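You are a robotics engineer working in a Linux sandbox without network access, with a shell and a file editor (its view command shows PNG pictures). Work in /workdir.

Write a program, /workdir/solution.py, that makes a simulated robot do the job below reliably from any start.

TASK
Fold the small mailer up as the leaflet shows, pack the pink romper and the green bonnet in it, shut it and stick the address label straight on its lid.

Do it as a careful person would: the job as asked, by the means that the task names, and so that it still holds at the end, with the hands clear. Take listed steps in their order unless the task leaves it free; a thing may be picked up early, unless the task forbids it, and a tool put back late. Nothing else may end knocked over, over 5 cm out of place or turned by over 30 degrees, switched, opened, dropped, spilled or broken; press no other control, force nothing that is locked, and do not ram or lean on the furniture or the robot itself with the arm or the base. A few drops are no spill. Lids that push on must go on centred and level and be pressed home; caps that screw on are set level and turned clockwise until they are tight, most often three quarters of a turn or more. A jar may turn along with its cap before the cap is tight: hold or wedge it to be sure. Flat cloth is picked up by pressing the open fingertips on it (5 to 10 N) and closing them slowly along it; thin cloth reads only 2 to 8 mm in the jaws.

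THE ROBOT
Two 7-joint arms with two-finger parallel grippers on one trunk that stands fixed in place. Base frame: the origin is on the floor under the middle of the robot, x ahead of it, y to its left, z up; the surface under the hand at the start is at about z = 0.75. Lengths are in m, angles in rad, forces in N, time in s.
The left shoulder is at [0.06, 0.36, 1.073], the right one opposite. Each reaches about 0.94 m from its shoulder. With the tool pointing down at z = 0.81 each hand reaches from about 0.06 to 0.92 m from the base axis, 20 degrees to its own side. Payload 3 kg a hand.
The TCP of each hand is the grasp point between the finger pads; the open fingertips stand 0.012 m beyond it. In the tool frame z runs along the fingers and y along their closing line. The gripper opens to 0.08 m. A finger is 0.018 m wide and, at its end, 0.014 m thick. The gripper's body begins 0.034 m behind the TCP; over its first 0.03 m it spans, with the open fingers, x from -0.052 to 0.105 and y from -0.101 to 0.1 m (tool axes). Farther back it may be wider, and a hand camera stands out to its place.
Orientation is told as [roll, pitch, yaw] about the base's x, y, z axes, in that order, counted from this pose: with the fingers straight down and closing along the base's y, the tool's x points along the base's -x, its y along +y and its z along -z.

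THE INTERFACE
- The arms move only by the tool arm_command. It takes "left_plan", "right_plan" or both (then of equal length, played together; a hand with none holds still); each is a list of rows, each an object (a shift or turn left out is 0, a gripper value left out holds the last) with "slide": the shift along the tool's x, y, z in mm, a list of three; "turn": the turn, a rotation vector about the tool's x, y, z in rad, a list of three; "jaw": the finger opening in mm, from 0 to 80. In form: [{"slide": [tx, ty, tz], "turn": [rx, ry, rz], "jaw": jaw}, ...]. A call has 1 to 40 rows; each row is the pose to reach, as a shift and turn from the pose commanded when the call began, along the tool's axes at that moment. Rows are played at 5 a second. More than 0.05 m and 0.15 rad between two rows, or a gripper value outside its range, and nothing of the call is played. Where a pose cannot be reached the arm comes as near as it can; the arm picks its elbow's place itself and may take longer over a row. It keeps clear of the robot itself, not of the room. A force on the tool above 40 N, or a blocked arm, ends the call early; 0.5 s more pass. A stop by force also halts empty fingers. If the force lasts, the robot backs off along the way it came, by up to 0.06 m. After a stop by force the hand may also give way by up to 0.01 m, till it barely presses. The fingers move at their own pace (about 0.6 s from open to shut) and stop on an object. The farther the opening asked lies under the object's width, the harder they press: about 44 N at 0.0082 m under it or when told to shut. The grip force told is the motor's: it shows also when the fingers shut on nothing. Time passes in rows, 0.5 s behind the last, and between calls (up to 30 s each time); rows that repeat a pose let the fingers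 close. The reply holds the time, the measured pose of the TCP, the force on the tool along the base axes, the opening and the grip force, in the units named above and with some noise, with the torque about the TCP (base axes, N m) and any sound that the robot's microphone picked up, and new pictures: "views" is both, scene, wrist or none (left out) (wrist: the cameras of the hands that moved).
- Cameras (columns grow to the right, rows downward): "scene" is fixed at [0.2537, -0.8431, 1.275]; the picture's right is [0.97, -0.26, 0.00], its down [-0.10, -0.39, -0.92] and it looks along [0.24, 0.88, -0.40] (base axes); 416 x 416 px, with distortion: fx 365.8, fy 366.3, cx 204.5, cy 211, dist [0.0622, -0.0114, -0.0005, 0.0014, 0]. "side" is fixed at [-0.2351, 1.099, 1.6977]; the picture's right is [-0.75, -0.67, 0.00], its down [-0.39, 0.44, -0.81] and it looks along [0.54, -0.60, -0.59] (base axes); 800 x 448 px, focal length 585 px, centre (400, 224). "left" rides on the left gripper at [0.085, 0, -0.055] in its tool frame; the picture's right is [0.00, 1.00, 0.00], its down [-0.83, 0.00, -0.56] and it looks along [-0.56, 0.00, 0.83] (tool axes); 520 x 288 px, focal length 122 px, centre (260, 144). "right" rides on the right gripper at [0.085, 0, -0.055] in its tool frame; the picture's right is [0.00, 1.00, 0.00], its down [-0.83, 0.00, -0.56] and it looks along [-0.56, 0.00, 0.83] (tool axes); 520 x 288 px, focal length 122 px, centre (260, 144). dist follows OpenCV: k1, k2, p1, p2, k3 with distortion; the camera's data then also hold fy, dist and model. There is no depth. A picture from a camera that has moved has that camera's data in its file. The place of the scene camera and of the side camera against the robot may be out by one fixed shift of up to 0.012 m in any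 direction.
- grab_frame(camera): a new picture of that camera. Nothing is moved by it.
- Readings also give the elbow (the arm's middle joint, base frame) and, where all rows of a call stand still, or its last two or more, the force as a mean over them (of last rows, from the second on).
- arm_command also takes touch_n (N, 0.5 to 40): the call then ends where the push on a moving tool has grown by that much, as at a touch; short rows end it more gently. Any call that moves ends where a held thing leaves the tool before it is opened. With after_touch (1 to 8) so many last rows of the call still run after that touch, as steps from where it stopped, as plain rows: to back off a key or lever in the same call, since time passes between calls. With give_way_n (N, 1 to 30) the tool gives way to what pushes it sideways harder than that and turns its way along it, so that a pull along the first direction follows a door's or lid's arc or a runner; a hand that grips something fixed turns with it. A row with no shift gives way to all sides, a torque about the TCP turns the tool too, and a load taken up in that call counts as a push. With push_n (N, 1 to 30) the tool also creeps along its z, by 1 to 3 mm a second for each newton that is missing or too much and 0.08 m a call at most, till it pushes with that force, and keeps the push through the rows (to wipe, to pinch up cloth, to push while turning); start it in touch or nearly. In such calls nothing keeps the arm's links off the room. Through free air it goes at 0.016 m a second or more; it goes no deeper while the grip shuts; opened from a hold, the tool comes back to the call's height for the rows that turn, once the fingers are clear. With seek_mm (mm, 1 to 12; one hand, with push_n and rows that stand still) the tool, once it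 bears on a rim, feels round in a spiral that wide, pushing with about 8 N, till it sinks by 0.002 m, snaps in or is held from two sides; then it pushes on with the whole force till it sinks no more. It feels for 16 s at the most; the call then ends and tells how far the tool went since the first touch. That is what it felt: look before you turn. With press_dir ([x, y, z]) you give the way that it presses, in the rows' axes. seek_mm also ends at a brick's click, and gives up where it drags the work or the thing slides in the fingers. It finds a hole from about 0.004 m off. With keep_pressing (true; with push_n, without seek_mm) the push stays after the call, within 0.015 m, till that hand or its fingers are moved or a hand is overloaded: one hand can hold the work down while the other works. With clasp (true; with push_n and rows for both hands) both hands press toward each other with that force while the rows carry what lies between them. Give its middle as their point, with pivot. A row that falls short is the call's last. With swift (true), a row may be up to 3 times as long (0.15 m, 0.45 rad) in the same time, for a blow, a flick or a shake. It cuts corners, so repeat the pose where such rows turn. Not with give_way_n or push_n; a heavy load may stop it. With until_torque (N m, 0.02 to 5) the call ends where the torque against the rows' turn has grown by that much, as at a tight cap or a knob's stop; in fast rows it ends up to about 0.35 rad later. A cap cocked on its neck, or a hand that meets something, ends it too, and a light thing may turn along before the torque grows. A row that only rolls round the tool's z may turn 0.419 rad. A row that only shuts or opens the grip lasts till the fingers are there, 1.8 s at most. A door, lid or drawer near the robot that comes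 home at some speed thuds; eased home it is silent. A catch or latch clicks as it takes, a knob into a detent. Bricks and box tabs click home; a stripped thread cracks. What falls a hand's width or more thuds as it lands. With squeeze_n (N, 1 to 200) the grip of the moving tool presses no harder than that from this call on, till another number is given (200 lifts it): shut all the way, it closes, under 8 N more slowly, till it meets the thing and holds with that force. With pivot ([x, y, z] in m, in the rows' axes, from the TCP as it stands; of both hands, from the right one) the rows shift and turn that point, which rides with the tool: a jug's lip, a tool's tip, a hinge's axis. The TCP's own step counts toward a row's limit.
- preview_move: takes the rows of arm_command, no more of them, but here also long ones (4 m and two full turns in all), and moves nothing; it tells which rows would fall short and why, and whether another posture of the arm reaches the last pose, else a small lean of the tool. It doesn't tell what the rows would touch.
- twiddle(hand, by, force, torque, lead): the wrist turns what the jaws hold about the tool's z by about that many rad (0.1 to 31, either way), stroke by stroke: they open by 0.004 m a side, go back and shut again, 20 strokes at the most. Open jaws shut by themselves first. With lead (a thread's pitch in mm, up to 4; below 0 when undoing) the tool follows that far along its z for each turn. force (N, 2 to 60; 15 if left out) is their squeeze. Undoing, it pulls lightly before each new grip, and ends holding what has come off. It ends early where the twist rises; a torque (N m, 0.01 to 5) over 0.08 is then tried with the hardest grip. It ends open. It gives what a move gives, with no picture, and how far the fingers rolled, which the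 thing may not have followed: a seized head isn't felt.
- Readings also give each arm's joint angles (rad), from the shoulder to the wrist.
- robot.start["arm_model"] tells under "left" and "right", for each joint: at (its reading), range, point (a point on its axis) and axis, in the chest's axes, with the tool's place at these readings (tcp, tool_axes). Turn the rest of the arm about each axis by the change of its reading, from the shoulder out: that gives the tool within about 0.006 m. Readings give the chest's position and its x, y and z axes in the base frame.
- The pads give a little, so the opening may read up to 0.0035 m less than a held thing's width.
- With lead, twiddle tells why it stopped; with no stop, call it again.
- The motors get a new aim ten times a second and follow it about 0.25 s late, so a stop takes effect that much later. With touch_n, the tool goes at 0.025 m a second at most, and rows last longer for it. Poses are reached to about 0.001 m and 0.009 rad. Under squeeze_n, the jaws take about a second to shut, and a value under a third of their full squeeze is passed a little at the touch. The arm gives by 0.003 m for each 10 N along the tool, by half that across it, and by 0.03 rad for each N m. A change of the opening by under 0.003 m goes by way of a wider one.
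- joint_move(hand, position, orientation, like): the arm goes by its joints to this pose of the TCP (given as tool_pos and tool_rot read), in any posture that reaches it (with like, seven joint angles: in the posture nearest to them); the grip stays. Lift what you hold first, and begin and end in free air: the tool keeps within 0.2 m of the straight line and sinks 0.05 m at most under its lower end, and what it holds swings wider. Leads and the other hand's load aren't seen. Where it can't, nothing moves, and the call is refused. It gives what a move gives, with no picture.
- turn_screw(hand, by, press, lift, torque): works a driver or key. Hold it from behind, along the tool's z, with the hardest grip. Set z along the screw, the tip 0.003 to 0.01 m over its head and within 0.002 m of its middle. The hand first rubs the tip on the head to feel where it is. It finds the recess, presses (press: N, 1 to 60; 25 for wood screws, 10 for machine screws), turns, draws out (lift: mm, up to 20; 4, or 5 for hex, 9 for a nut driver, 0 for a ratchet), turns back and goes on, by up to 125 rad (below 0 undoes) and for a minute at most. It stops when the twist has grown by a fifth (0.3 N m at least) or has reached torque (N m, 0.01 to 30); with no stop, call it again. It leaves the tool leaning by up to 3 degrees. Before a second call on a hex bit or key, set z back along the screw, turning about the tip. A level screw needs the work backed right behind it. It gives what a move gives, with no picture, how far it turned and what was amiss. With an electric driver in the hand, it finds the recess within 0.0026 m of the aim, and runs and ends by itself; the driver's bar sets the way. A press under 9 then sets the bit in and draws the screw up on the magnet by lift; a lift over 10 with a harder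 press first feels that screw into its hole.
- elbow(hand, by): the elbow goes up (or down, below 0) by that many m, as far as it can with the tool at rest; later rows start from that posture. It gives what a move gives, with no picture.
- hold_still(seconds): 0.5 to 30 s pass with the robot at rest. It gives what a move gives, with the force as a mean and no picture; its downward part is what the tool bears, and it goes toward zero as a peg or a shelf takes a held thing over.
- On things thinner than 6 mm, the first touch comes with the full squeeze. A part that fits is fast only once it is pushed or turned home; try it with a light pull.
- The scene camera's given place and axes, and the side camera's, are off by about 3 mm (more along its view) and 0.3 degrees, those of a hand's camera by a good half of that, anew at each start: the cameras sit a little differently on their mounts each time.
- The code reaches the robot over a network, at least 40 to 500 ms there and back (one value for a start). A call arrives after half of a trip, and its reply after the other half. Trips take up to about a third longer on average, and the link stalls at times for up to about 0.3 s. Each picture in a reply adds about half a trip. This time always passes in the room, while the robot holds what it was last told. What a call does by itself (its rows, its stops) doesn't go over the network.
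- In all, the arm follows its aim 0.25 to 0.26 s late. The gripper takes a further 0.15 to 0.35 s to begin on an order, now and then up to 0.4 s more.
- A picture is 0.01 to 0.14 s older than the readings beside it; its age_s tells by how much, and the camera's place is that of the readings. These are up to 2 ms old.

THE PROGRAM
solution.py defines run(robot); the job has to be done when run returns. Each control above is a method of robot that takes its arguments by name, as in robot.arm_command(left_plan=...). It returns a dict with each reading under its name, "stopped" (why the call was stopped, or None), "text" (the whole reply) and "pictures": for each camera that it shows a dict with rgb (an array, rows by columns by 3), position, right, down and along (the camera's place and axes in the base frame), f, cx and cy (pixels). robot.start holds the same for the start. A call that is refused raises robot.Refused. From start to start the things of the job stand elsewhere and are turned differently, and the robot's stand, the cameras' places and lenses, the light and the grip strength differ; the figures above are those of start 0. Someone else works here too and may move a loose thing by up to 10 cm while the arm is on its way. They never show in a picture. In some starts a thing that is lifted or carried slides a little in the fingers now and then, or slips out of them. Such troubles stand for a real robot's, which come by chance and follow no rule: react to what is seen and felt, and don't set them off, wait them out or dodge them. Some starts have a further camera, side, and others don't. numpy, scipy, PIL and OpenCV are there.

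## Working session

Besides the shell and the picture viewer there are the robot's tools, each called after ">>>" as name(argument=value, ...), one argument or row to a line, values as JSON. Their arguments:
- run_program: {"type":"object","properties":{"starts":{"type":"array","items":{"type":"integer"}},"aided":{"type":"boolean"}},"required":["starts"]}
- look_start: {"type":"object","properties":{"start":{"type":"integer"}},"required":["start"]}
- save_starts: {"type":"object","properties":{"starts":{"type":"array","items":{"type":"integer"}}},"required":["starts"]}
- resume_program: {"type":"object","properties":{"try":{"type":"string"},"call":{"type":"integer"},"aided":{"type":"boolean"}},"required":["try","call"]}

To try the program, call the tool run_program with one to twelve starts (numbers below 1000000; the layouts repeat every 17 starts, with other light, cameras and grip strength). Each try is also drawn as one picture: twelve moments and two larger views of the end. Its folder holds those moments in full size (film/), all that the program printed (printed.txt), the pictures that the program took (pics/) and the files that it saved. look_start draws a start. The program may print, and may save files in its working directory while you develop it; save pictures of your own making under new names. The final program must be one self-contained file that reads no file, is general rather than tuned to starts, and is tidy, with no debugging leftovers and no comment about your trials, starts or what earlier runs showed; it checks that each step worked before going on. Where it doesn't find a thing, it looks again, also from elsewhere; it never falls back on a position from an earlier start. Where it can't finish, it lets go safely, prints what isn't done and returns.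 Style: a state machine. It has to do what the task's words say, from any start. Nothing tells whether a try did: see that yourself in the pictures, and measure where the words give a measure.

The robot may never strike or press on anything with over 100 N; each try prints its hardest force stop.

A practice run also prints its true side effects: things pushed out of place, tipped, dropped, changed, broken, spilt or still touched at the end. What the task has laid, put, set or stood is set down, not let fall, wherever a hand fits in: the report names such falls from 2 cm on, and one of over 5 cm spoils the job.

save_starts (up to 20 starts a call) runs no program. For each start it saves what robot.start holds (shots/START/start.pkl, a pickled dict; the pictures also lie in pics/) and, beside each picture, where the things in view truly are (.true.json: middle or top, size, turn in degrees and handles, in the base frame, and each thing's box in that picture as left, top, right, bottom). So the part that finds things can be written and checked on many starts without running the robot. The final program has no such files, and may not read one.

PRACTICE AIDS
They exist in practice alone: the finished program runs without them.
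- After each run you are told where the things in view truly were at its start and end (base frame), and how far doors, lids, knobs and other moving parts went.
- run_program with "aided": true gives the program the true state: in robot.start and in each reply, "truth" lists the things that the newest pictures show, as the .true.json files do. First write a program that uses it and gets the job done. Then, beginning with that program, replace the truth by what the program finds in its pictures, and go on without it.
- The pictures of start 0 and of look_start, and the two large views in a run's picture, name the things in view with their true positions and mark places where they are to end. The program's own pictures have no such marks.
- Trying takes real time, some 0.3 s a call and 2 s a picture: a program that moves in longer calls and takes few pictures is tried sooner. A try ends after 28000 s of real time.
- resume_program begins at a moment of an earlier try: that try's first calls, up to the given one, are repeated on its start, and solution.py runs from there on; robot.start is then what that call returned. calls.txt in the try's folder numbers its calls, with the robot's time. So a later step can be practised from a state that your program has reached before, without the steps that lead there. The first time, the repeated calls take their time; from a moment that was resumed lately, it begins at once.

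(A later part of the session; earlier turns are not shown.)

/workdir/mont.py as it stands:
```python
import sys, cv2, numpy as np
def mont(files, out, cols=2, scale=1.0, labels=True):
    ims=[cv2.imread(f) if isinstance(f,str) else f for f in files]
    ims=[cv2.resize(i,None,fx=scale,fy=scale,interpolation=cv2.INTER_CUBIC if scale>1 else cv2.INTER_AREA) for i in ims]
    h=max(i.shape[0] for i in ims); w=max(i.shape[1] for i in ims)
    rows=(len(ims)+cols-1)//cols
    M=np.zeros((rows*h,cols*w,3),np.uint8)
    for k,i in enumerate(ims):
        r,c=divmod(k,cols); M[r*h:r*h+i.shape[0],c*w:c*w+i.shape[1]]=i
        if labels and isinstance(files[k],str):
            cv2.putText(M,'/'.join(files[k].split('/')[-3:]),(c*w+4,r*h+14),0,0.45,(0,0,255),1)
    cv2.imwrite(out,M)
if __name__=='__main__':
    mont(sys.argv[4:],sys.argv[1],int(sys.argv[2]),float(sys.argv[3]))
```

View /workdir/v/a.png

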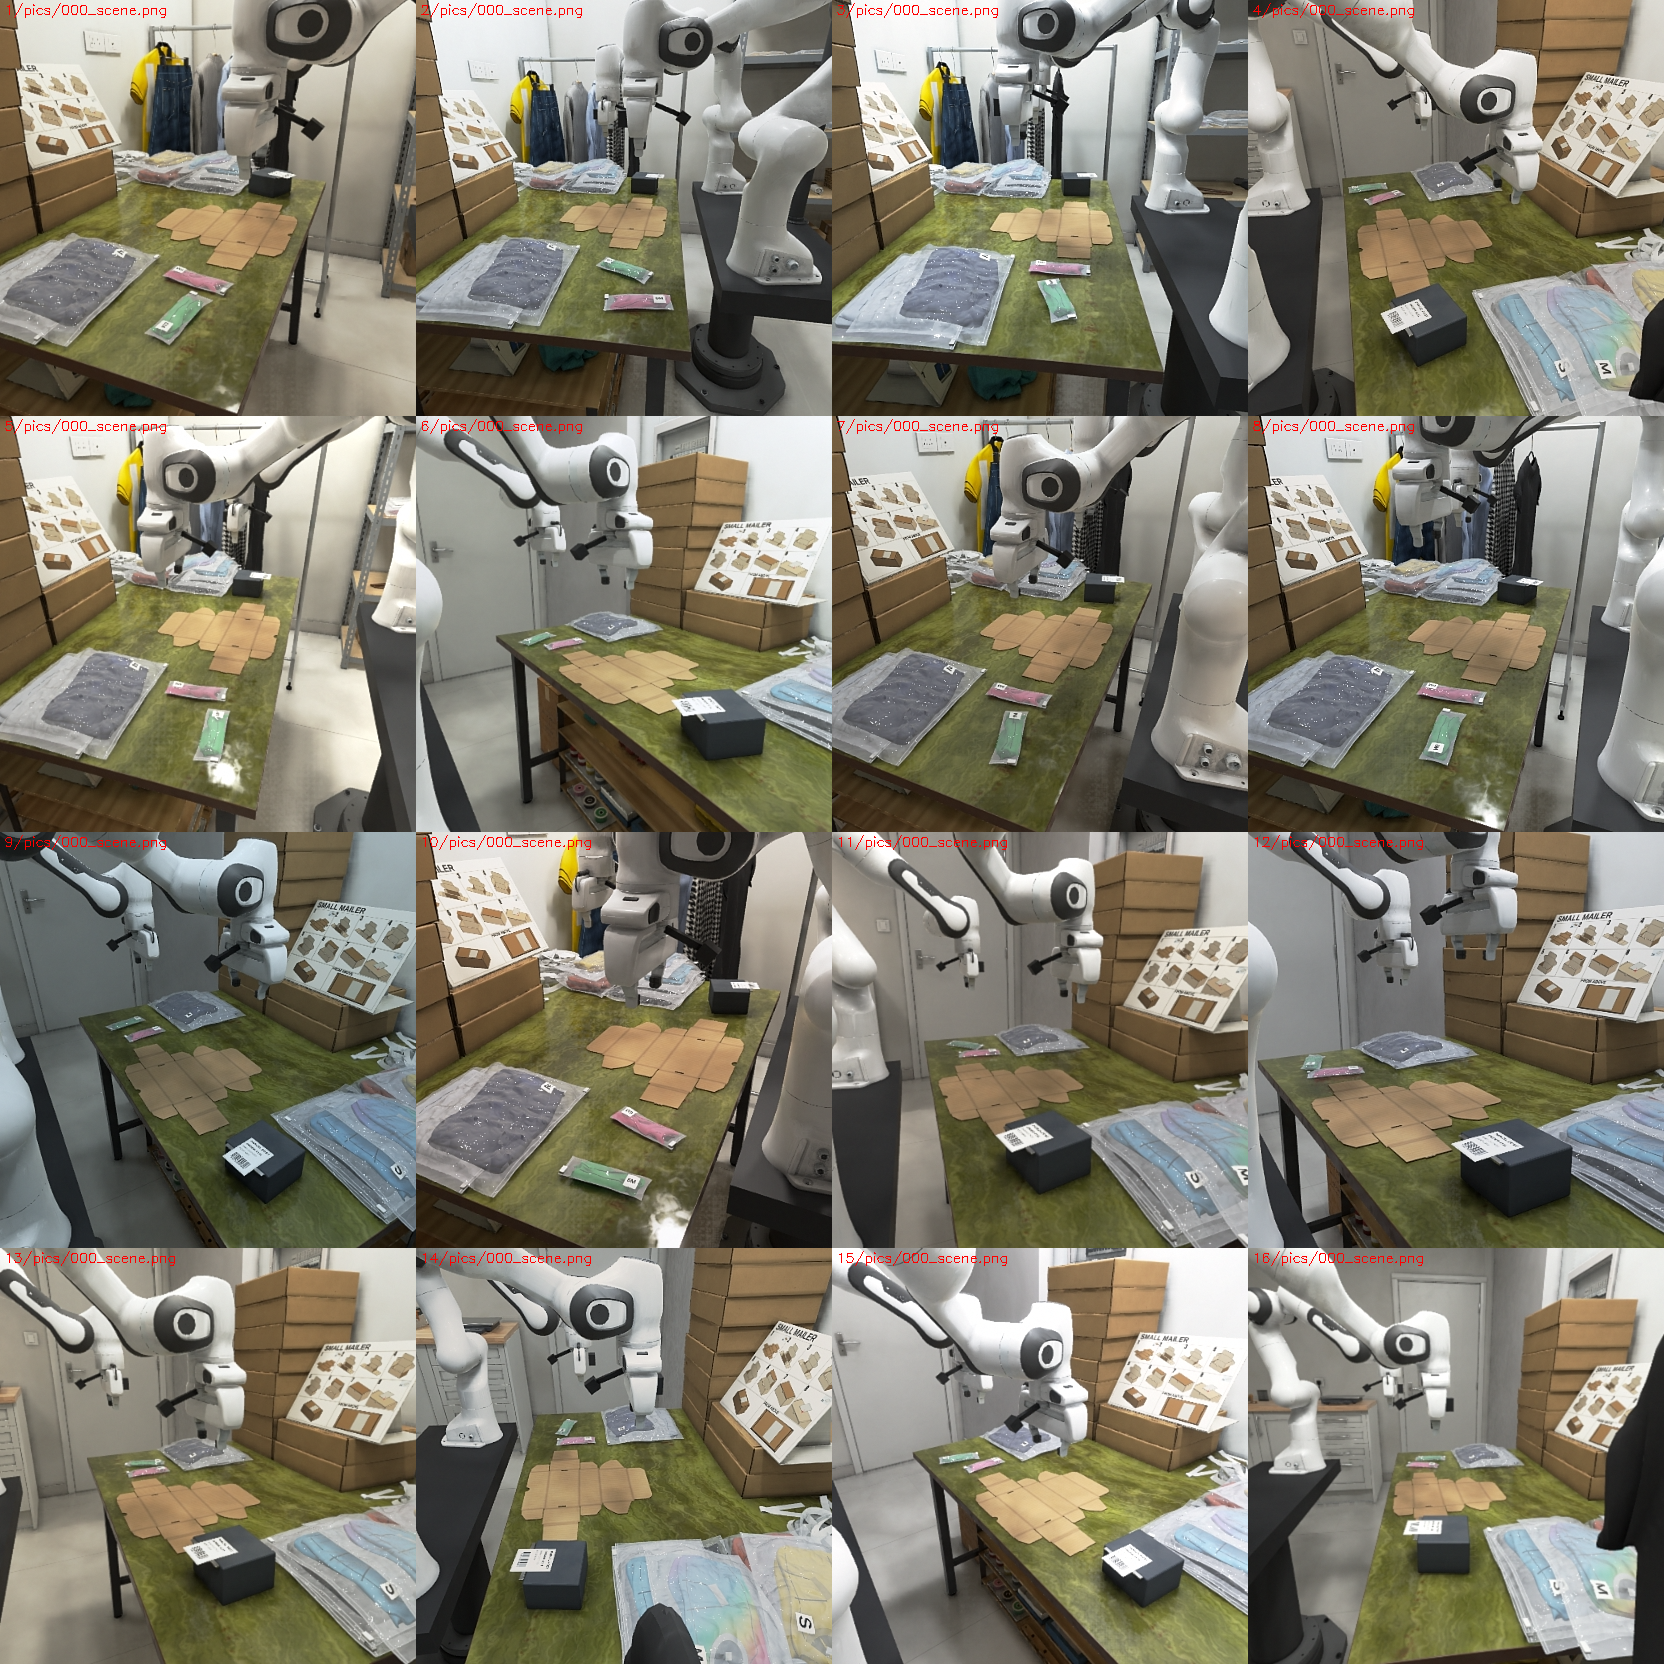

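```bash
cd /workdir; mkdir -p dev; cat > dev/base.py <<'EOF'
import math
import numpy as np
import cv2
from scipy.spatial.transform import Rotation as Rot, Slerp

DOWN = np.diag([-1.0, 1.0, -1.0])

def rot(axis, deg):
    a = np.asarray({'x': (1, 0, 0), 'y': (0, 1, 0), 'z': (0, 0, 1)}[axis] if isinstance(axis, str) else axis, float)
    return Rot.from_rotvec(a / np.linalg.norm(a) * math.radians(deg)).as_matrix()

class Rig:
    def __init__(self, robot):
        self.robot = robot
        self.last = robot.start
        self.cmd = {}
        self.jaw = {}
        for h in ('left', 'right'):
            self.sync(h)
            self.jaw[h] = min(80.0, self.last[h + '_width'] * 1000)
    def pose(self, h):
        return np.array(self.last[h + '_tool_pos']), Rot.from_euler('xyz', self.last[h + '_tool_rot']).as_matrix() @ DOWN
    def sync(self, h):
        self.cmd[h] = self.pose(h)
    def path(self, h, pts, step=0.045, turn=0.14):
        """pts: list of (p,R,jaw) -> dense list"""
        p0, R0 = self.cmd[h]; j0 = self.jaw[h]
        out = []
        for w in pts:
            p, R, j = (list(w) + [None, None])[:3]
            p = p0 if p is None else np.asarray(p, float)
            R = R0 if R is None else R
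            j = j0 if j is None else j
            rv = Rot.from_matrix(R0.T @ R).as_rotvec()
            n = max(1, math.ceil(np.linalg.norm(p - p0) / step - 1e-6), math.ceil(np.linalg.norm(rv) / turn - 1e-6))
            for k in range(1, n + 1):
                out.append((p0 + (p - p0) * k / n, R0 @ Rot.from_rotvec(rv * k / n).as_matrix(), j))
            p0, R0, j0 = p, R, j
        return out
    def play(self, paths, views=None, **kw):
        n = max(len(p) for p in paths.values())
        paths = {h: p + [p[-1]] * (n - len(p)) for h, p in paths.items()}
        for a in range(0, n, 40):
            args = dict(kw)
            for h, p in paths.items():
                p0, R0 = self.cmd[h]
                args[h + '_plan'] = [{'slide': (R0.T @ (q - p0) * 1000).round(3).tolist(),
                                      'turn': Rot.from_matrix(R0.T @ R).as_rotvec().round(5).tolist(), 'jaw': float(j)} for q, R, j in p[a:a + 40]]
            if views and a + 40 >= n: args['views'] = views
            self.last = self.robot.arm_command(**args)
            for h, p in paths.items():
                q, R, j = p[a:a + 40][-1]
                self.cmd[h] = (q, R); self.jaw[h] = j
                if self.last['stopped'] or 'push_n' in kw or 'give_way_n' in kw: self.sync(h)
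            if self.last['stopped']: break
        return self.last
    def go(self, h, pts, step=0.045, turn=0.14, **kw):
        return self.play({h: self.path(h, pts, step, turn)}, **kw)
    def both(self, lp, rp, step=0.045, turn=0.14, **kw):
        return self.play({'left': self.path('left', lp, step, turn), 'right': self.path('right', rp, step, turn)}, **kw)
EOF
cat > dev/e1.py <<'EOF'
def run(robot):
    g = Rig(robot)
    for t in robot.start['truth']: print(t)
    R = rot('y', -20) @ DOWN
    n = np.array([0.81, 0, -0.59]); up = np.array([0.59,0,0.81])
    c = np.array([0.975, 0.108, 1.05])
    def cam(pc, R): return pc - R @ np.array([0.085, 0, -0.055])
    for d, u, y in [(0.25,0,0),(0.16,0.05,0.1),(0.16,0.05,-0.1),(0.16,-0.03,-0.1),(0.16,-0.03,0.1)]:
        r = g.go('right', [(cam(c - d * n + u*up + [0,y,0], R), R)], views='wrist')
        print(r['text'])
    R = rot('y', 34) @ DOWN
    for x,y,z in [(0.42,0.1,1.0),(0.36,0.1,0.92),(0.36,-0.03,0.92),(0.36,0.23,0.92),(0.52,0.1,0.92),(0.30,-0.3,0.99)]:
        r = g.go('right', [(cam(np.array([x,y,z]), R), R)], views='wrist')
        print(r['text'])
        for t in r['truth']: print(t)
    r = g.go('right', [((0.5,-0.3,1.05), DOWN)], views='both')
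EOF
cat dev/base.py dev/e1.py > solution.py
```

```text
(no output)
```

>>> run_program(
  starts=[0],
  aided=true,
)

```text
start 0: the program ran to its end; ended at 24 s after 12 calls; force stops 0; side effects: none; picture: runs/002_start0/film.png
truly, at the start (base frame, m): small mailer middle [0.341, 0.1, 0.751], turned -88.0 degrees; pink romper middle [0.355, 0.414, 0.758], turned -3.0 degrees; small mailer inside top [0.345, 0.101, 0.753], turned -88.0 degrees; green bonnet middle [0.319, 0.537, 0.759], turned 48.0 degrees; address label middle [0.291, -0.298, 0.825], turned -80.0 degrees; bagged navy top middle [0.617, 0.527, 0.782], turned -88.0 degrees; small mailer tuck flap middle [0.577, 0.109, 0.751], turned to -0.0 degrees (shut 90.0, open 0.0); front flap middle [0.879, 0.165, 0.877], turned to 0.0 degrees (shut 0.0, open 90.0); small mailer right lid wing middle [0.505, -0.01, 0.751], turned to 0.0 degrees (shut 90.0, open 0.0); mailer leaflet middle [0.99, 0.108, 1.05], turned -90.0 degrees; small mailer lid middle [0.501, 0.106, 0.751], turned to -0.0 degrees (shut 90.0, open 0.0); bagged checked shirt middle [0.672, 0.541, 0.763], turned -89.0 degrees; front flap middle [0.873, 0.166, 0.793], turned to 0.0 degrees (shut 0.0, open 90.0); small mailer left inner wall middle [0.333, 0.307, 0.751], turned to -0.0 degrees (shut 90.0, open 0.0); small mailer right back ear middle [0.424, -0.018, 0.751], turned to 0.0 degrees (shut 90.0, open 0.0); small mailer left wall top middle [0.335, 0.272, 0.751], turned to -0.0 degrees (shut 90.0, open 0.0)
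truly, at the end (base frame, m): small mailer middle [0.341, 0.1, 0.751], turned -88.0 degrees; pink romper middle [0.355, 0.414, 0.758], turned -3.0 degrees; small mailer inside top [0.345, 0.101, 0.753], turned -88.0 degrees; green bonnet middle [0.319, 0.537, 0.759], turned 48.0 degrees; address label middle [0.291, -0.298, 0.825], turned -80.0 degrees; label feeder middle [0.334, -0.291, 0.787], turned -80.0 degrees; bagged navy top middle [0.617, 0.527, 0.782], turned -88.0 degrees; bagged light blue top middle [0.579, -0.372, 0.798], turned -88.0 degrees; bagged grey top middle [0.579, -0.341, 0.783], turned -91.0 degrees; small mailer right inner wall middle [0.348, -0.106, 0.751], turned to -0.0 degrees (shut 90.0, open 0.0); bagged checked shirt middle [0.672, 0.541, 0.763], turned -89.0 degrees; small mailer left inner wall middle [0.333, 0.307, 0.751], turned to -0.0 degrees (shut 90.0, open 0.0); small mailer right wall top middle [0.347, -0.071, 0.751], turned to -0.0 degrees (shut 90.0, open 0.0); bagged rainbow top middle [0.635, -0.412, 0.815], turned -93.0 degrees; bagged black top middle [0.607, -0.334, 0.764], turned -92.0 degrees; small mailer left wall top middle [0.335, 0.272, 0.751], turned to -0.0 degrees (shut 90.0, open 0.0)
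truly, parts that move: small mailer tuck flap turns from 90 (shut) to 0 (open) degrees: -0 at the start, -0 to -0 on the way, -0 at the end; front flap turns from 0 (shut) to 90 (open) degrees: 0 at the start, 0 to 0 on the way, 0 at the end; small mailer right lid wing turns from 90 (shut) to 0 (open) degrees: 0 at the start, 0 to 0 on the way, 0 at the end; small mailer lid turns from 90 (shut) to 0 (open) degrees: -0 at the start, -0 to -0 on the way, -0 at the end; front flap turns from 0 (shut) to 90 (open) degrees: 0 at the start, 0 to 0 on the way, 0 at the end; small mailer left inner wall turns from 90 (shut) to 0 (open) degrees: -0 at the start, -0 to -0 on the way, -0 at the end; small mailer right back ear turns from 90 (shut) to 0 (open) degrees: 0 at the start, 0 to 0 on the way, 0 at the end; small mailer left wall top turns from 90 (shut) to 0 (open) degrees: -0 at the start, -0 to -0 on the way, -0 at the end
767]}
{'name': 'small mailer inside', 'top': [0.345, 0.101, 0.753], 'size': [0.162, 0.07], 'yaw': -88.0}
{'name': 'green bonnet', 'centre': [0.319, 0.537, 0.759], 'size': [0.148, 0.053, 0.018], 'yaw': 48.0, 'tilt': 3, 'foot_top_z': [0.748, 0.769]}
{'name': 'address label', 'centre': [0.291, -0.298, 0.825], 'size': [0.06, 0.08, 0.0], 'yaw': -80.0, 'tilt': 0, 'foot_top_z': [0.824, 0.826]}
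{'name': 'label feeder', 'centre': [0.334, -0.291, 0.787], 'size': [0.12, 0.118, 0.075], 'yaw': -80.0, 'tilt': 0, 'foot_top_z': [0.75, 0.825]}
{'name': 'bagged navy top', 'centre': [0.617, 0.527, 0.782], 'size': [0.335, 0.246, 0.054], 'yaw': -88.0, 'tilt': 1, 'foot_top_z': [0.753, 0.811]}
{'name': 'small mailer right inner wall', 'centre': [0.348, -0.106, 0.751], 'handles': [[0.349, -0.131, 0.751]], 'moves': 'turns', 'axis': [-1.0, -0.04, 0.0], 'pivot': [0.347, -0.075, 0.751], 'now': -0.0, 'shut_open': [90.0, 0.0]}
{'name': 'small mailer right wall top', 'centre': [0.347, -0.071, 0.751], 'moves': 'turns', 'axis': [-1.0, -0.04, 0.0], 'pivot': [0.347, -0.068, 0.751], 'now': -0.0, 'shut_open': [90.0, 0.0]}
{'name': 'small mailer right front ear', 'centre': [0.266, -0.023, 0.751], 'handles': [[0.27, -0.039, 0.751]], 'moves': 'turns', 'axis': [-1.0, -0.04, 0.0], 'pivot': [0.263, -0.002, 0.751], 'now': -0.0, 'shut_open': [90.0, 0.0]}
{'name': 'bagged checked shirt', 'centre': [0.672, 0.541, 0.763], 'size': [0.326, 0.251, 0.026], 'yaw': -89.0, 'tilt': 0, 'foot_top_z': [0.75, 0.776]}
{'name': 'small mailer left inner wall', 'centre': [0.333, 0.307, 0.751], 'handles': [[0.333, 0.331, 0.751]], 'moves': 'turns', 'axis': [1.0, 0.04, 0.0], 'pivot': [0.335, 0.275, 0.751], 'now': -0.0, 'shut_open': [90.0, 0.0]}
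{'name': 'small mailer right outer wall', 'centre': [0.346, -0.036, 0.751], 'moves': 'turns', 'axis': [-1.0, -0.04, 0.0], 'pivot': [0.344, -0.003, 0.751], 'now': -0.0, 'shut_open': [90.0, 0.0]}
{'name': 'small mailer left wall top', 'centre': [0.335, 0.272, 0.751], 'moves': 'turns', 'axis': [1.0, 0.04, 0.0], 'pivot': [0.335, 0.269, 0.751], 'now': -0.0, 'shut_open': [90.0, 0.0]}
{'name': 'small mailer left back ear', 'centre': [0.416, 0.224, 0.751], 'handles': [[0.412, 0.239, 0.751]], 'moves': 'turns', 'axis': [1.0, 0.04, 0.0], 'pivot': [0.419, 0.203, 0.751], 'now': 0.0, 'shut_open': [90.0, 0.0]}
{'name': 'small mailer left outer wall', 'centre': [0.336, 0.236, 0.751], 'moves': 'turns', 'axis': [1.0, 0.04, 0.0], 'pivot': [0.337, 0.204, 0.751], 'now': -0.0, 'shut_open': [90.0, 0.0]}
```

```bash
cd /workdir; ls runs/002_start0 runs/002_start0/pics runs/002_start0/film; grep "^{'name': 'small mailer" runs/002_start0/printed.txt | sed "s/'box.*//; s/'moves': 'turns', //; s/, 'now.*//" | sort -u; python3 mont.py v/a.png 2 1.9 runs/002_start0/pics/00[2-5]_right.png
```

```text
runs/002_start0:
calls.txt
film
film.png
pics
printed.txt
solution.py

runs/002_start0/film:
00_0s.png
01_6s.png
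02_6s.png
03_11s.png
04_11s.png
05_17s.png
06_17s.png
07_22s.png
08_22s.png
09_23s.png
10_23s.png
11_24s.png

runs/002_start0/pics:
000_left.json
000_left.png
000_right.json
000_right.png
000_scene.json
000_scene.png
000_side.json
000_side.png
001_right.json
001_right.png
002_right.json
002_right.png
003_right.json
003_right.png
004_right.json
004_right.png
006_right.json
006_right.png
007_right.json
007_right.png
009_right.json
009_right.png
010_right.json
010_right.png
011_right.json
011_right.png
013_right.json
013_right.png
014_right.json
014_right.png
016_right.json
016_right.png
016_scene.json
016_scene.png
{'name': 'small mailer back wall', 'centre': [0.422, 0.103, 0.751], 'axis': [0.04, -1.0, 0.0], 'pivot': [0.389, 0.102, 0.751]
{'name': 'small mailer front wall', 'centre': [0.26, 0.098, 0.751], 'axis': [-0.04, 1.0, 0.0], 'pivot': [0.292, 0.099, 0.751]
{'name': 'small mailer inside', 'top': [0.345, 0.101, 0.753], 'size': [0.162, 0.07], 'yaw': -88.0}
{'name': 'small mailer left back ear', 'centre': [0.416, 0.224, 0.751], 'handles': [[0.412, 0.239, 0.751]], 'axis': [1.0, 0.04, 0.0], 'pivot': [0.419, 0.203, 0.751]
{'name': 'small mailer left front ear', 'centre': [0.257, 0.219, 0.751], 'handles': [[0.26, 0.234, 0.751]], 'axis': [1.0, 0.04, 0.0], 'pivot': [0.255, 0.197, 0.751]
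{'name': 'small mailer left inner wall', 'centre': [0.333, 0.307, 0.751], 'handles': [[0.333, 0.331, 0.751]], 'axis': [1.0, 0.04, 0.0], 'pivot': [0.335, 0.275, 0.751]
{'name': 'small mailer left outer wall', 'centre': [0.336, 0.236, 0.751], 'axis': [1.0, 0.04, 0.0], 'pivot': [0.337, 0.204, 0.751]
{'name': 'small mailer left wall top', 'centre': [0.335, 0.272, 0.751], 'axis': [1.0, 0.04, 0.0], 'pivot': [0.335, 0.269, 0.751]
{'name': 'small mailer lid', 'centre': [0.501, 0.106, 0.751], 'axis': [0.04, -1.0, 0.0], 'pivot': [0.454, 0.104, 0.751]
{'name': 'small mailer right back ear', 'centre': [0.424, -0.018, 0.751], 'handles': [[0.421, -0.033, 0.751]], 'axis': [-1.0, -0.04, 0.0], 'pivot': [0.426, 0.003, 0.751]
{'name': 'small mailer right front ear', 'centre': [0.266, -0.023, 0.751], 'handles': [[0.27, -0.039, 0.751]], 'axis': [-1.0, -0.04, 0.0], 'pivot': [0.263, -0.002, 0.751]
{'name': 'small mailer right inner wall', 'centre': [0.348, -0.106, 0.751], 'handles': [[0.349, -0.131, 0.751]], 'axis': [-1.0, -0.04, 0.0], 'pivot': [0.347, -0.075, 0.751]
{'name': 'small mailer right lid wing', 'centre': [0.505, -0.01, 0.751], 'handles': [[0.514, -0.034, 0.751]], 'axis': [-1.0, -0.04, 0.0], 'pivot': [0.503, 0.014, 0.751]
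{'name': 'small mailer right outer wall', 'centre': [0.346, -0.036, 0.751], 'axis': [-1.0, -0.04, 0.0], 'pivot': [0.344, -0.003, 0.751]
{'name': 'small mailer right wall top', 'centre': [0.347, -0.071, 0.751], 'axis': [-1.0, -0.04, 0.0], 'pivot': [0.347, -0.068, 0.751]
{'name': 'small mailer tuck flap', 'centre': [0.577, 0.109, 0.751], 'handles': [[0.598, 0.11, 0.751]], 'axis': [0.04, -1.0, 0.0], 'pivot': [0.548, 0.108, 0.751]
{'name': 'small mailer', 'centre': [0.341, 0.1, 0.751], 'size': [0.206, 0.097, 0.003], 'yaw': -88.0, 'tilt': 0, 'foot_top_z': [0.75, 0.753]}
```

View /workdir/v/a.png

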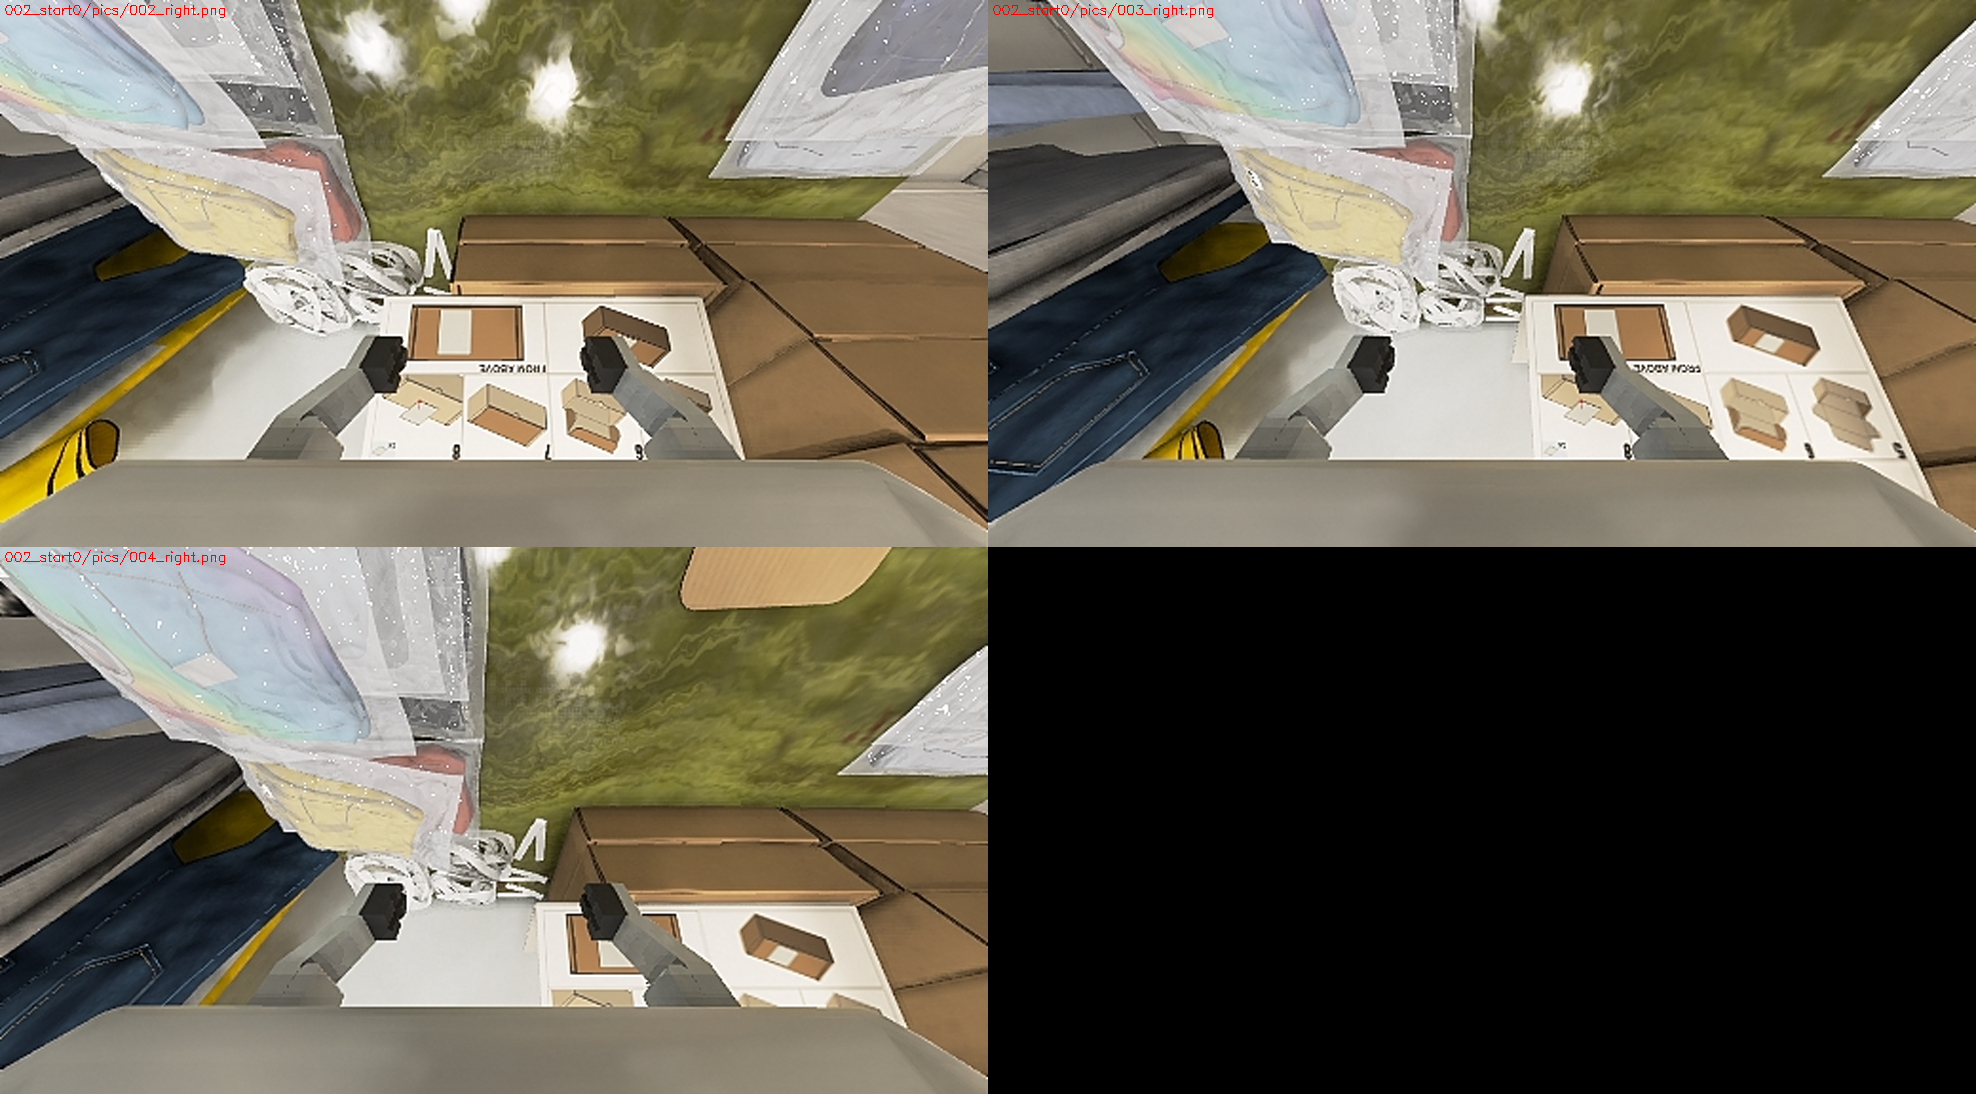

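```bash
cd /workdir; cat > vis.py <<'EOF'
import json, cv2, numpy as np
def load(f):
    c=json.load(open(f[:-4]+'.json')); c={k:(np.array(v,float) if isinstance(v,list) else v) for k,v in c.items()}
    c['rgb']=cv2.imread(f)[:,:,::-1].copy(); return c
def project(c,P):
    d=np.asarray(P,float)-c['position']; z=d@c['along']; x=(d@c['right'])/z; y=(d@c['down'])/z
    if 'dist' in c and c['dist'] is not None:
        k1,k2,p1,p2,k3=c['dist']; r2=x*x+y*y; s=1+k1*r2+k2*r2*r2+k3*r2**3
        x,y=x*s+2*p1*x*y+p2*(r2+2*x*x), y*s+p1*(r2+2*y*y)+2*p2*x*y
    u=np.stack([c['cx']+c['f']*x,c['cy']+c.get('fy',c['f'])*y],-1); u[z<=0]=-1e4
    return u
def plane(c,o,ex,ey,w,h,res):
    a,b=np.meshgrid((np.arange(w)-w/2)*res,(np.arange(h)-h/2)*res)
    P=np.asarray(o)+a[...,None]*np.asarray(ex)+b[...,None]*np.asarray(ey)
    u=(project(c,P)-0.5).astype(np.float32)
    return cv2.remap(c['rgb'][:,:,::-1],u[...,0],u[...,1],cv2.INTER_CUBIC)
EOF
python3 -c "
from vis import *
from mont import mont
a=np.radians(2.1); X=np.array([np.cos(a),np.sin(a),0]); Y=np.array([-np.sin(a),np.cos(a),0])
ims=[]
for n in ['009','011','010','013']:
    c=load(f'runs/002_start0/pics/{n}_right.png')
    o=np.array([0.3405,0.1005,0.753])+0.08*X
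    im=plane(c,o,-Y,-X,1000,860,0.0005)
    for k in range(-24,25,2):
        cv2.line(im,(500-k*20,0),(500-k*20,8),(0,0,255),1); cv2.putText(im,str(k),(492-k*20,20),0,0.35,(255,255,255),1)
    for k in range(-12,30,2):
        y=430+160-k*20; cv2.line(im,(0,y),(8,y),(0,0,255),1); cv2.putText(im,str(k),(10,y+4),0,0.35,(255,255,255),1)
    ims.append(im)
mont(ims,'v/a.png',2,1)
"; python3 mont.py v/b.png 1 2 runs/002_start0/pics/014_right.png
```

```text
(no output)
```

View /workdir/v/a.png

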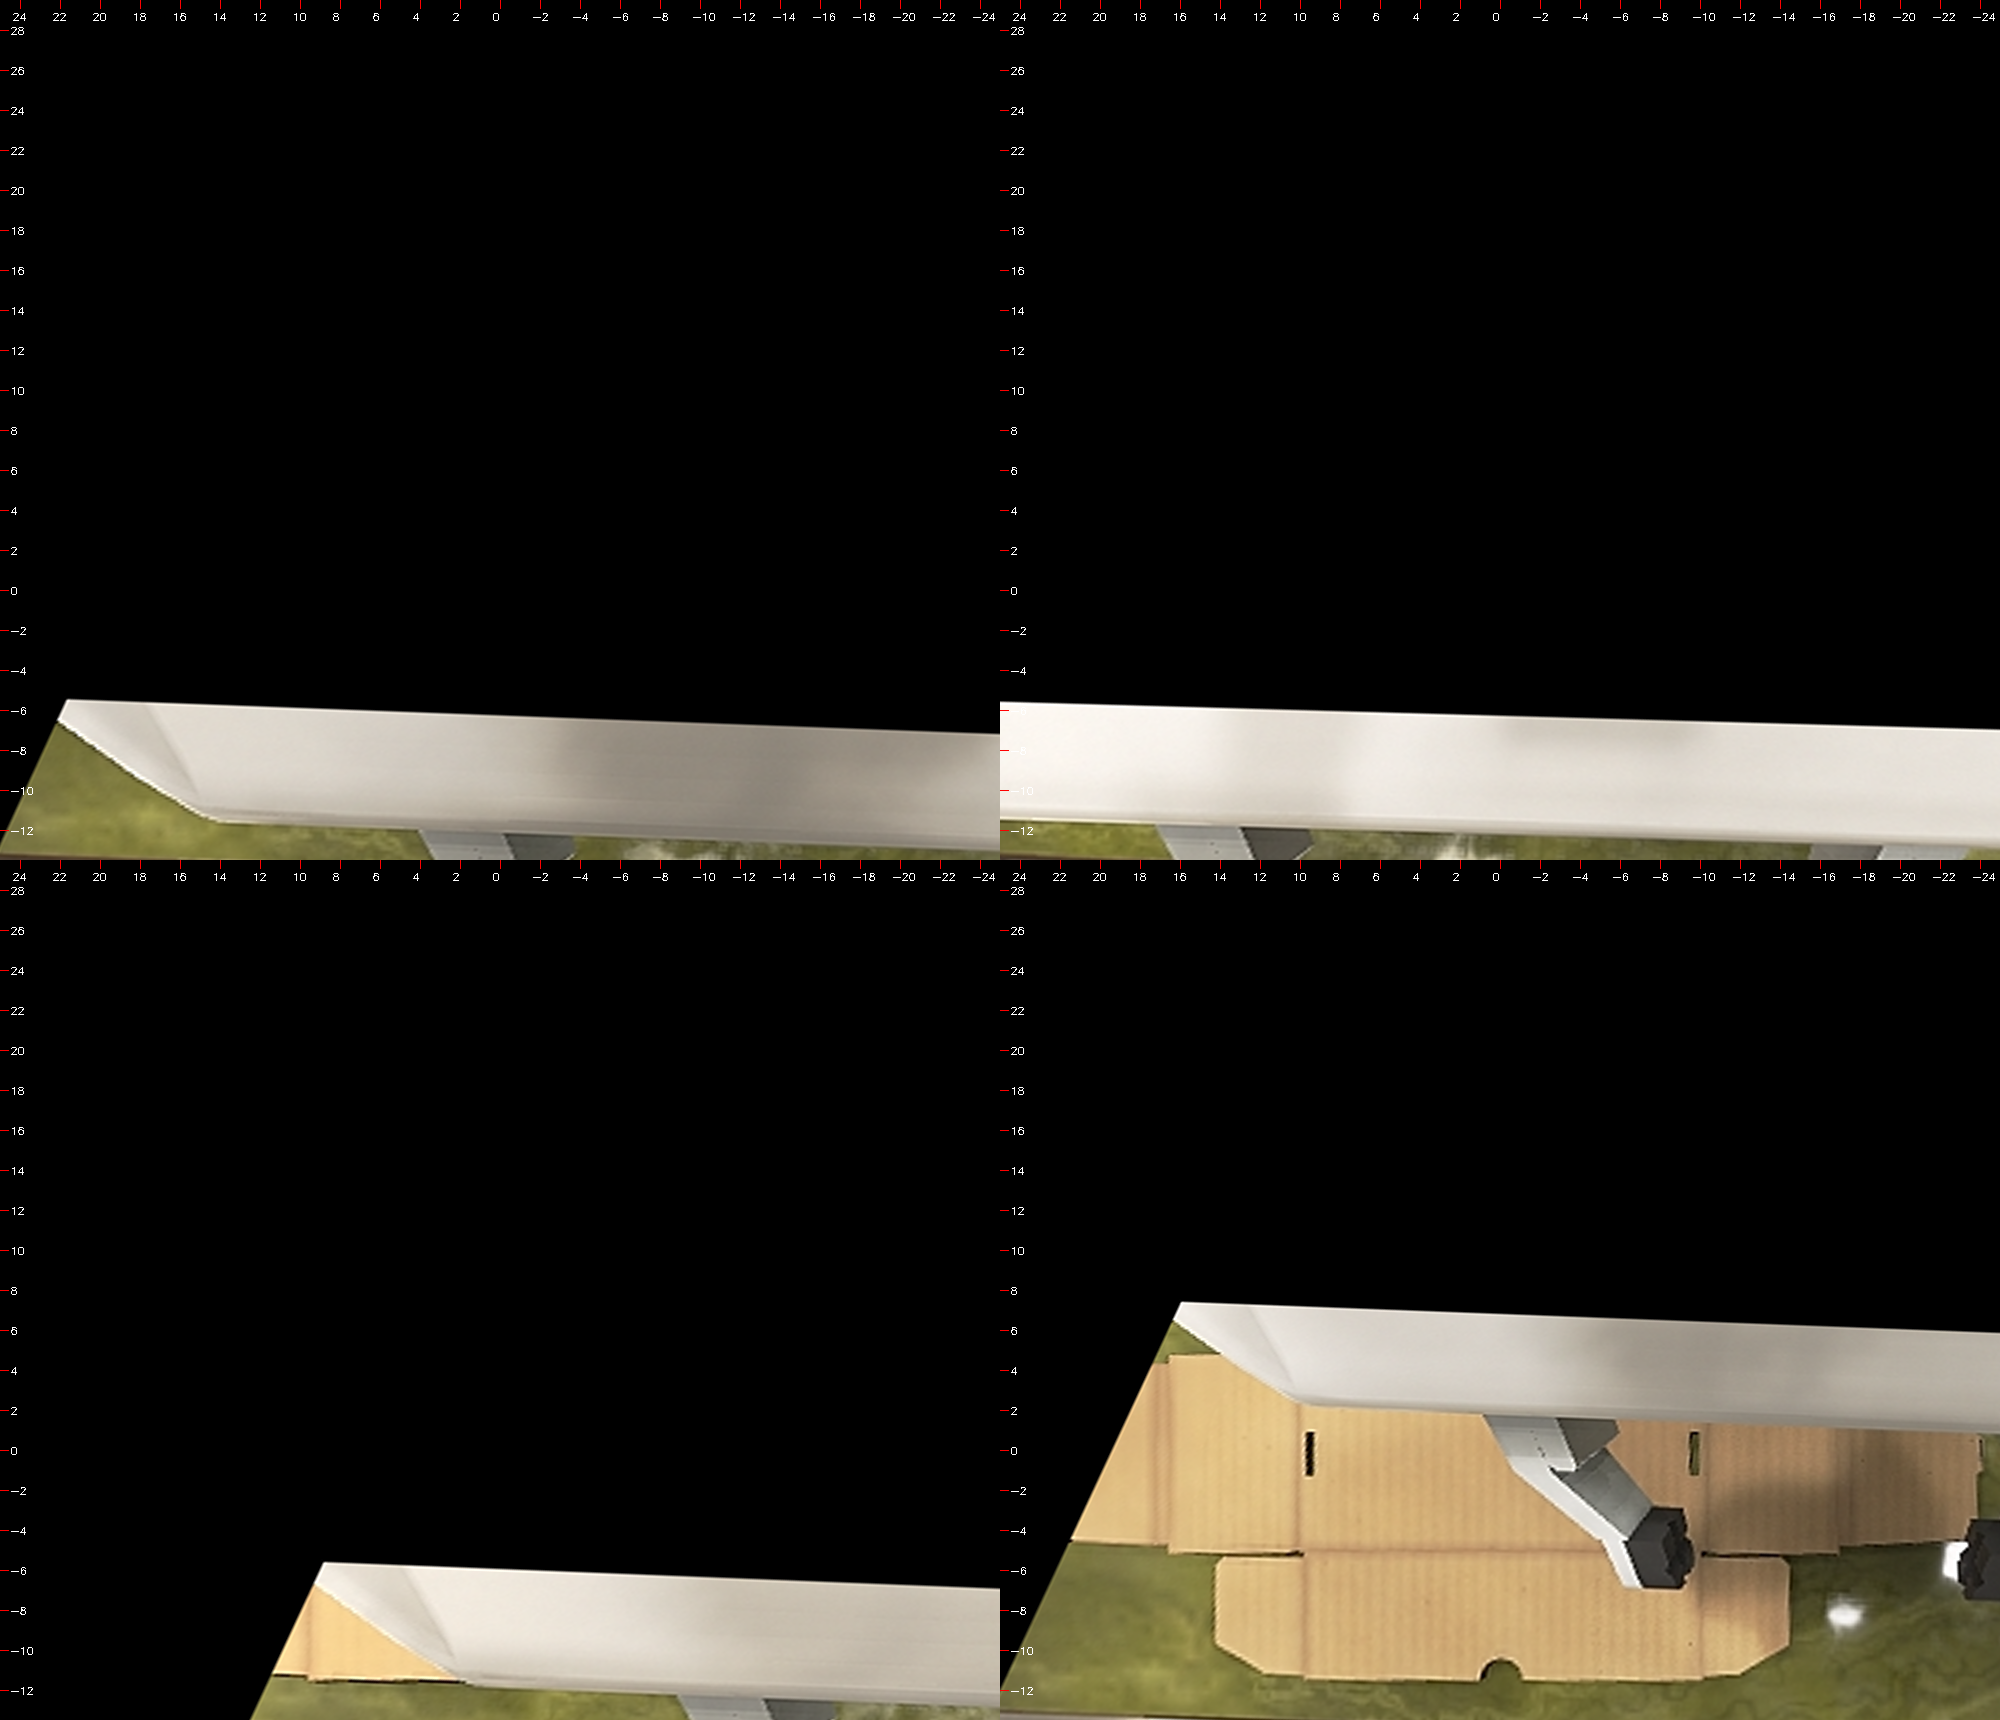

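View /workdir/v/b.png

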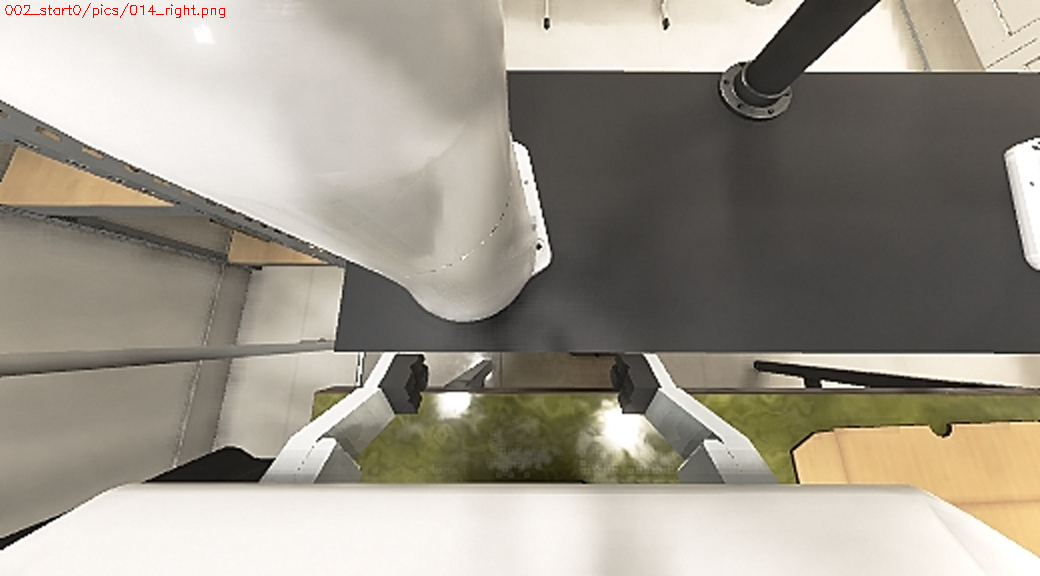

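```bash
cd /workdir; grep -v "^{'name\|^left_\|^chest\|^right_w\|^right_fin\|^right_el" runs/002_start0/printed.txt | cut -c1-330; cat runs/002_start0/calls.txt | cut -c1-200; cat runs/002_start0/pics/014_right.json
```

```text
t: 1.8
right_tool_pos: [0.7554, 0.0423, 1.0841]
right_tool_rot: [0.0, -0.15, 0.001]
right_joint angles: [0.532, 1.012, 0.038, 0.494, -0.11, 1.508, 0.548]
right hand out of reach, approached as far as the arm can: row 4 (row 4: the arm is stretched; short by 0.04 m and 0.052 rad)
right joints allow a turn about the tool's z of: [1.571, -4.189]
t: 2.8
right_tool_pos: [0.7557, 0.0424, 1.0835]
right_tool_rot: [0.0, -0.15, 0.0]
right_joint angles: [0.539, 0.997, 0.012, 0.524, -0.087, 1.492, 0.546]
right hand out of reach, approached as far as the arm can: row 1 (row 1: the arm is stretched; short by 0.036 m and 0.0 rad)
right joints allow a turn about the tool's z of: [1.571, -4.189]
t: 4.9
right_tool_pos: [0.7565, -0.159, 1.0829]
right_tool_rot: [0.003, -0.15, 0.002]
right_joint angles: [0.358, 0.475, -0.087, 1.415, 0.002, 1.108, 0.279]
right joints allow a turn about the tool's z of: [1.92, -4.189]
t: 6.1
right_tool_pos: [0.6983, -0.1583, 1.0275]
right_tool_rot: [0.0, -0.154, 0.0]
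right_joint angles: [0.391, 0.33, -0.084, 1.782, -0.024, 0.887, 0.328]
right joints allow a turn about the tool's z of: [2.269, -4.189]
t: 7.9
right_tool_pos: [0.7002, 0.0396, 1.0304]
right_tool_rot: [-0.002, -0.152, -0.002]
right_joint angles: [0.59, 0.63, -0.017, 1.295, -0.084, 1.091, 0.611]
right joints allow a turn about the tool's z of: [1.571, -4.538]
t: 11.2
right_tool_pos: [0.204, -0.0648, 0.9337]
right_tool_rot: [0.009, 0.791, 0.009]
right_joint angles: [0.618, -0.093, 0.206, 2.597, 0.59, 1.295, 0.45]
right joints allow a turn about the tool's z of: [1.571, -4.014]
t: 12.6
right_tool_pos: [0.1292, -0.0648, 0.8664]
right_tool_rot: [0.009, 0.791, 0.009]
right_joint angles: [0.714, -0.012, 0.311, 2.749, 0.782, 1.049, 0.389]
right joints allow a turn about the tool's z of: [1.571, -4.014]
t: 14.6
right_tool_pos: [0.1292, -0.1959, 0.87]
right_tool_rot: [0.005, 0.792, 0.004]
right_joint angles: [0.332, -0.314, 0.442, 3.032, 0.677, 1.178, 0.187]
right joints allow a turn about the tool's z of: [1.92, -3.84]
t: 16.6
right_tool_pos: [0.1269, 0.0667, 0.8692]
right_tool_rot: [-0.004, 0.792, 0.004]
right_joint angles: [0.553, 0.281, 0.618, 2.409, 0.686, 0.981, 0.646]
right joints allow a turn about the tool's z of: [1.396, -5.411]
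t: 18.4
right_tool_pos: [0.2826, -0.0638, 0.8378]
right_tool_rot: [0.005, 0.794, 0.005]
right_joint angles: [0.323, 0.311, 0.379, 2.409, 0.426, 1.115, 0.396]
right joints allow a turn about the tool's z of: [1.745, -5.061]
t: 21.6
right_tool_pos: [0.1656, -0.3001, 0.9023]
right_tool_rot: [0.002, 0.789, 0.002]
right_joint angles: [-0.546, -0.749, 0.998, 3.032, 0.614, 1.559, -0.3]
right hand out of reach, approached as far as the arm can: row 7 (row 7: the arm would meet the robot's body; short by 0.023 m and 0.0 rad)
right joints allow a turn about the tool's z of: [1.745, -3.316]
1 1.8 s arm_command
2 2.8 s arm_command
3 4.9 s arm_command
4 6.1 s arm_command
5 7.9 s arm_command
6 11.2 s arm_command
7 12.6 s arm_command
8 14.6 s arm_command
9 16.6 s arm_command
10 18.4 s arm_command
11 21.6 s arm_command
12 23.4 s arm_command
{"position": [0.1444, -0.3004, 1.0018], "right": [-0.0002, 1.0, -0.0004], "down": [0.9812, 0.0002, -0.1928], "along": [-0.1928, -0.0005, -0.9812], "f": 121.6, "cx": 260.0, "cy": 144.0, "age_s": 0.103}
```

```bash
cd /workdir; python3 - <<'EOF'
s=open('dev/base.py').read()
s=s.replace("""                if self.last['stopped'] or 'push_n' in kw or 'give_way_n' in kw: self.sync(h)
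            if self.last['stopped']: break""","""                short = h + ' hand out of reach' in self.last['text']
                if short: print('SHORT', [l for l in self.last['text'].split('\\n') if 'reach' in l])
                if self.last['stopped'] or short or 'push_n' in kw or 'give_way_n' in kw: self.sync(h)
            if self.last['stopped'] or 'out of reach' in self.last['text']: break""")
open('dev/base.py','w').write(s)
EOF
cat > dev/e1.py <<'EOF'
def run(robot):
    g = Rig(robot)
    n = np.array([0.809, 0, -0.587]); up = np.array([0.587,0,0.809])
    c = np.array([0.99, 0.108, 1.05])
    def cam(pc, R): return pc - R @ np.array([0.085, 0, -0.055])
    g.go('right', [((0.5,-0.3,1.05), DOWN)])
    for h, yaw, ys in (('left',-15,(0.15,0.05)), ('right',20,(-0.15,-0.05))):
        R = rot('z',yaw) @ rot('y', -60) @ DOWN
        g.go(h, [((0.65,0.108+ys[0],1.12), R)])
        for d, u, y in [(0.14,0.03,ys[0]),(0.14,0.03,ys[1]),(0.14,0.10,ys[1]),(0.14,0.10,ys[0])]:
            r = g.go(h, [(cam(c - d * n + u*up + [0,y,0], R), R)], views='wrist')
        g.go(h, [((0.65,0.108+ys[0],1.12), R),((0.45,0.4 if h=='left' else -0.3,1.05), DOWN)])
    R = rot('y', 0) @ DOWN
    for x,y,z in [(0.42,0.1,1.0),(0.36,0.1,0.92),(0.36,-0.03,0.92),(0.36,0.23,0.92),(0.52,0.1,0.92),(0.27,-0.3,0.97)]:
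        r = g.go('right', [(cam(np.array([x,y,z]), R), R)], views='wrist')
    r = g.go('right', [((0.5,-0.3,1.05), DOWN)], views='both')
EOF
cat dev/base.py dev/e1.py > solution.py
```

```text
(no output)
```

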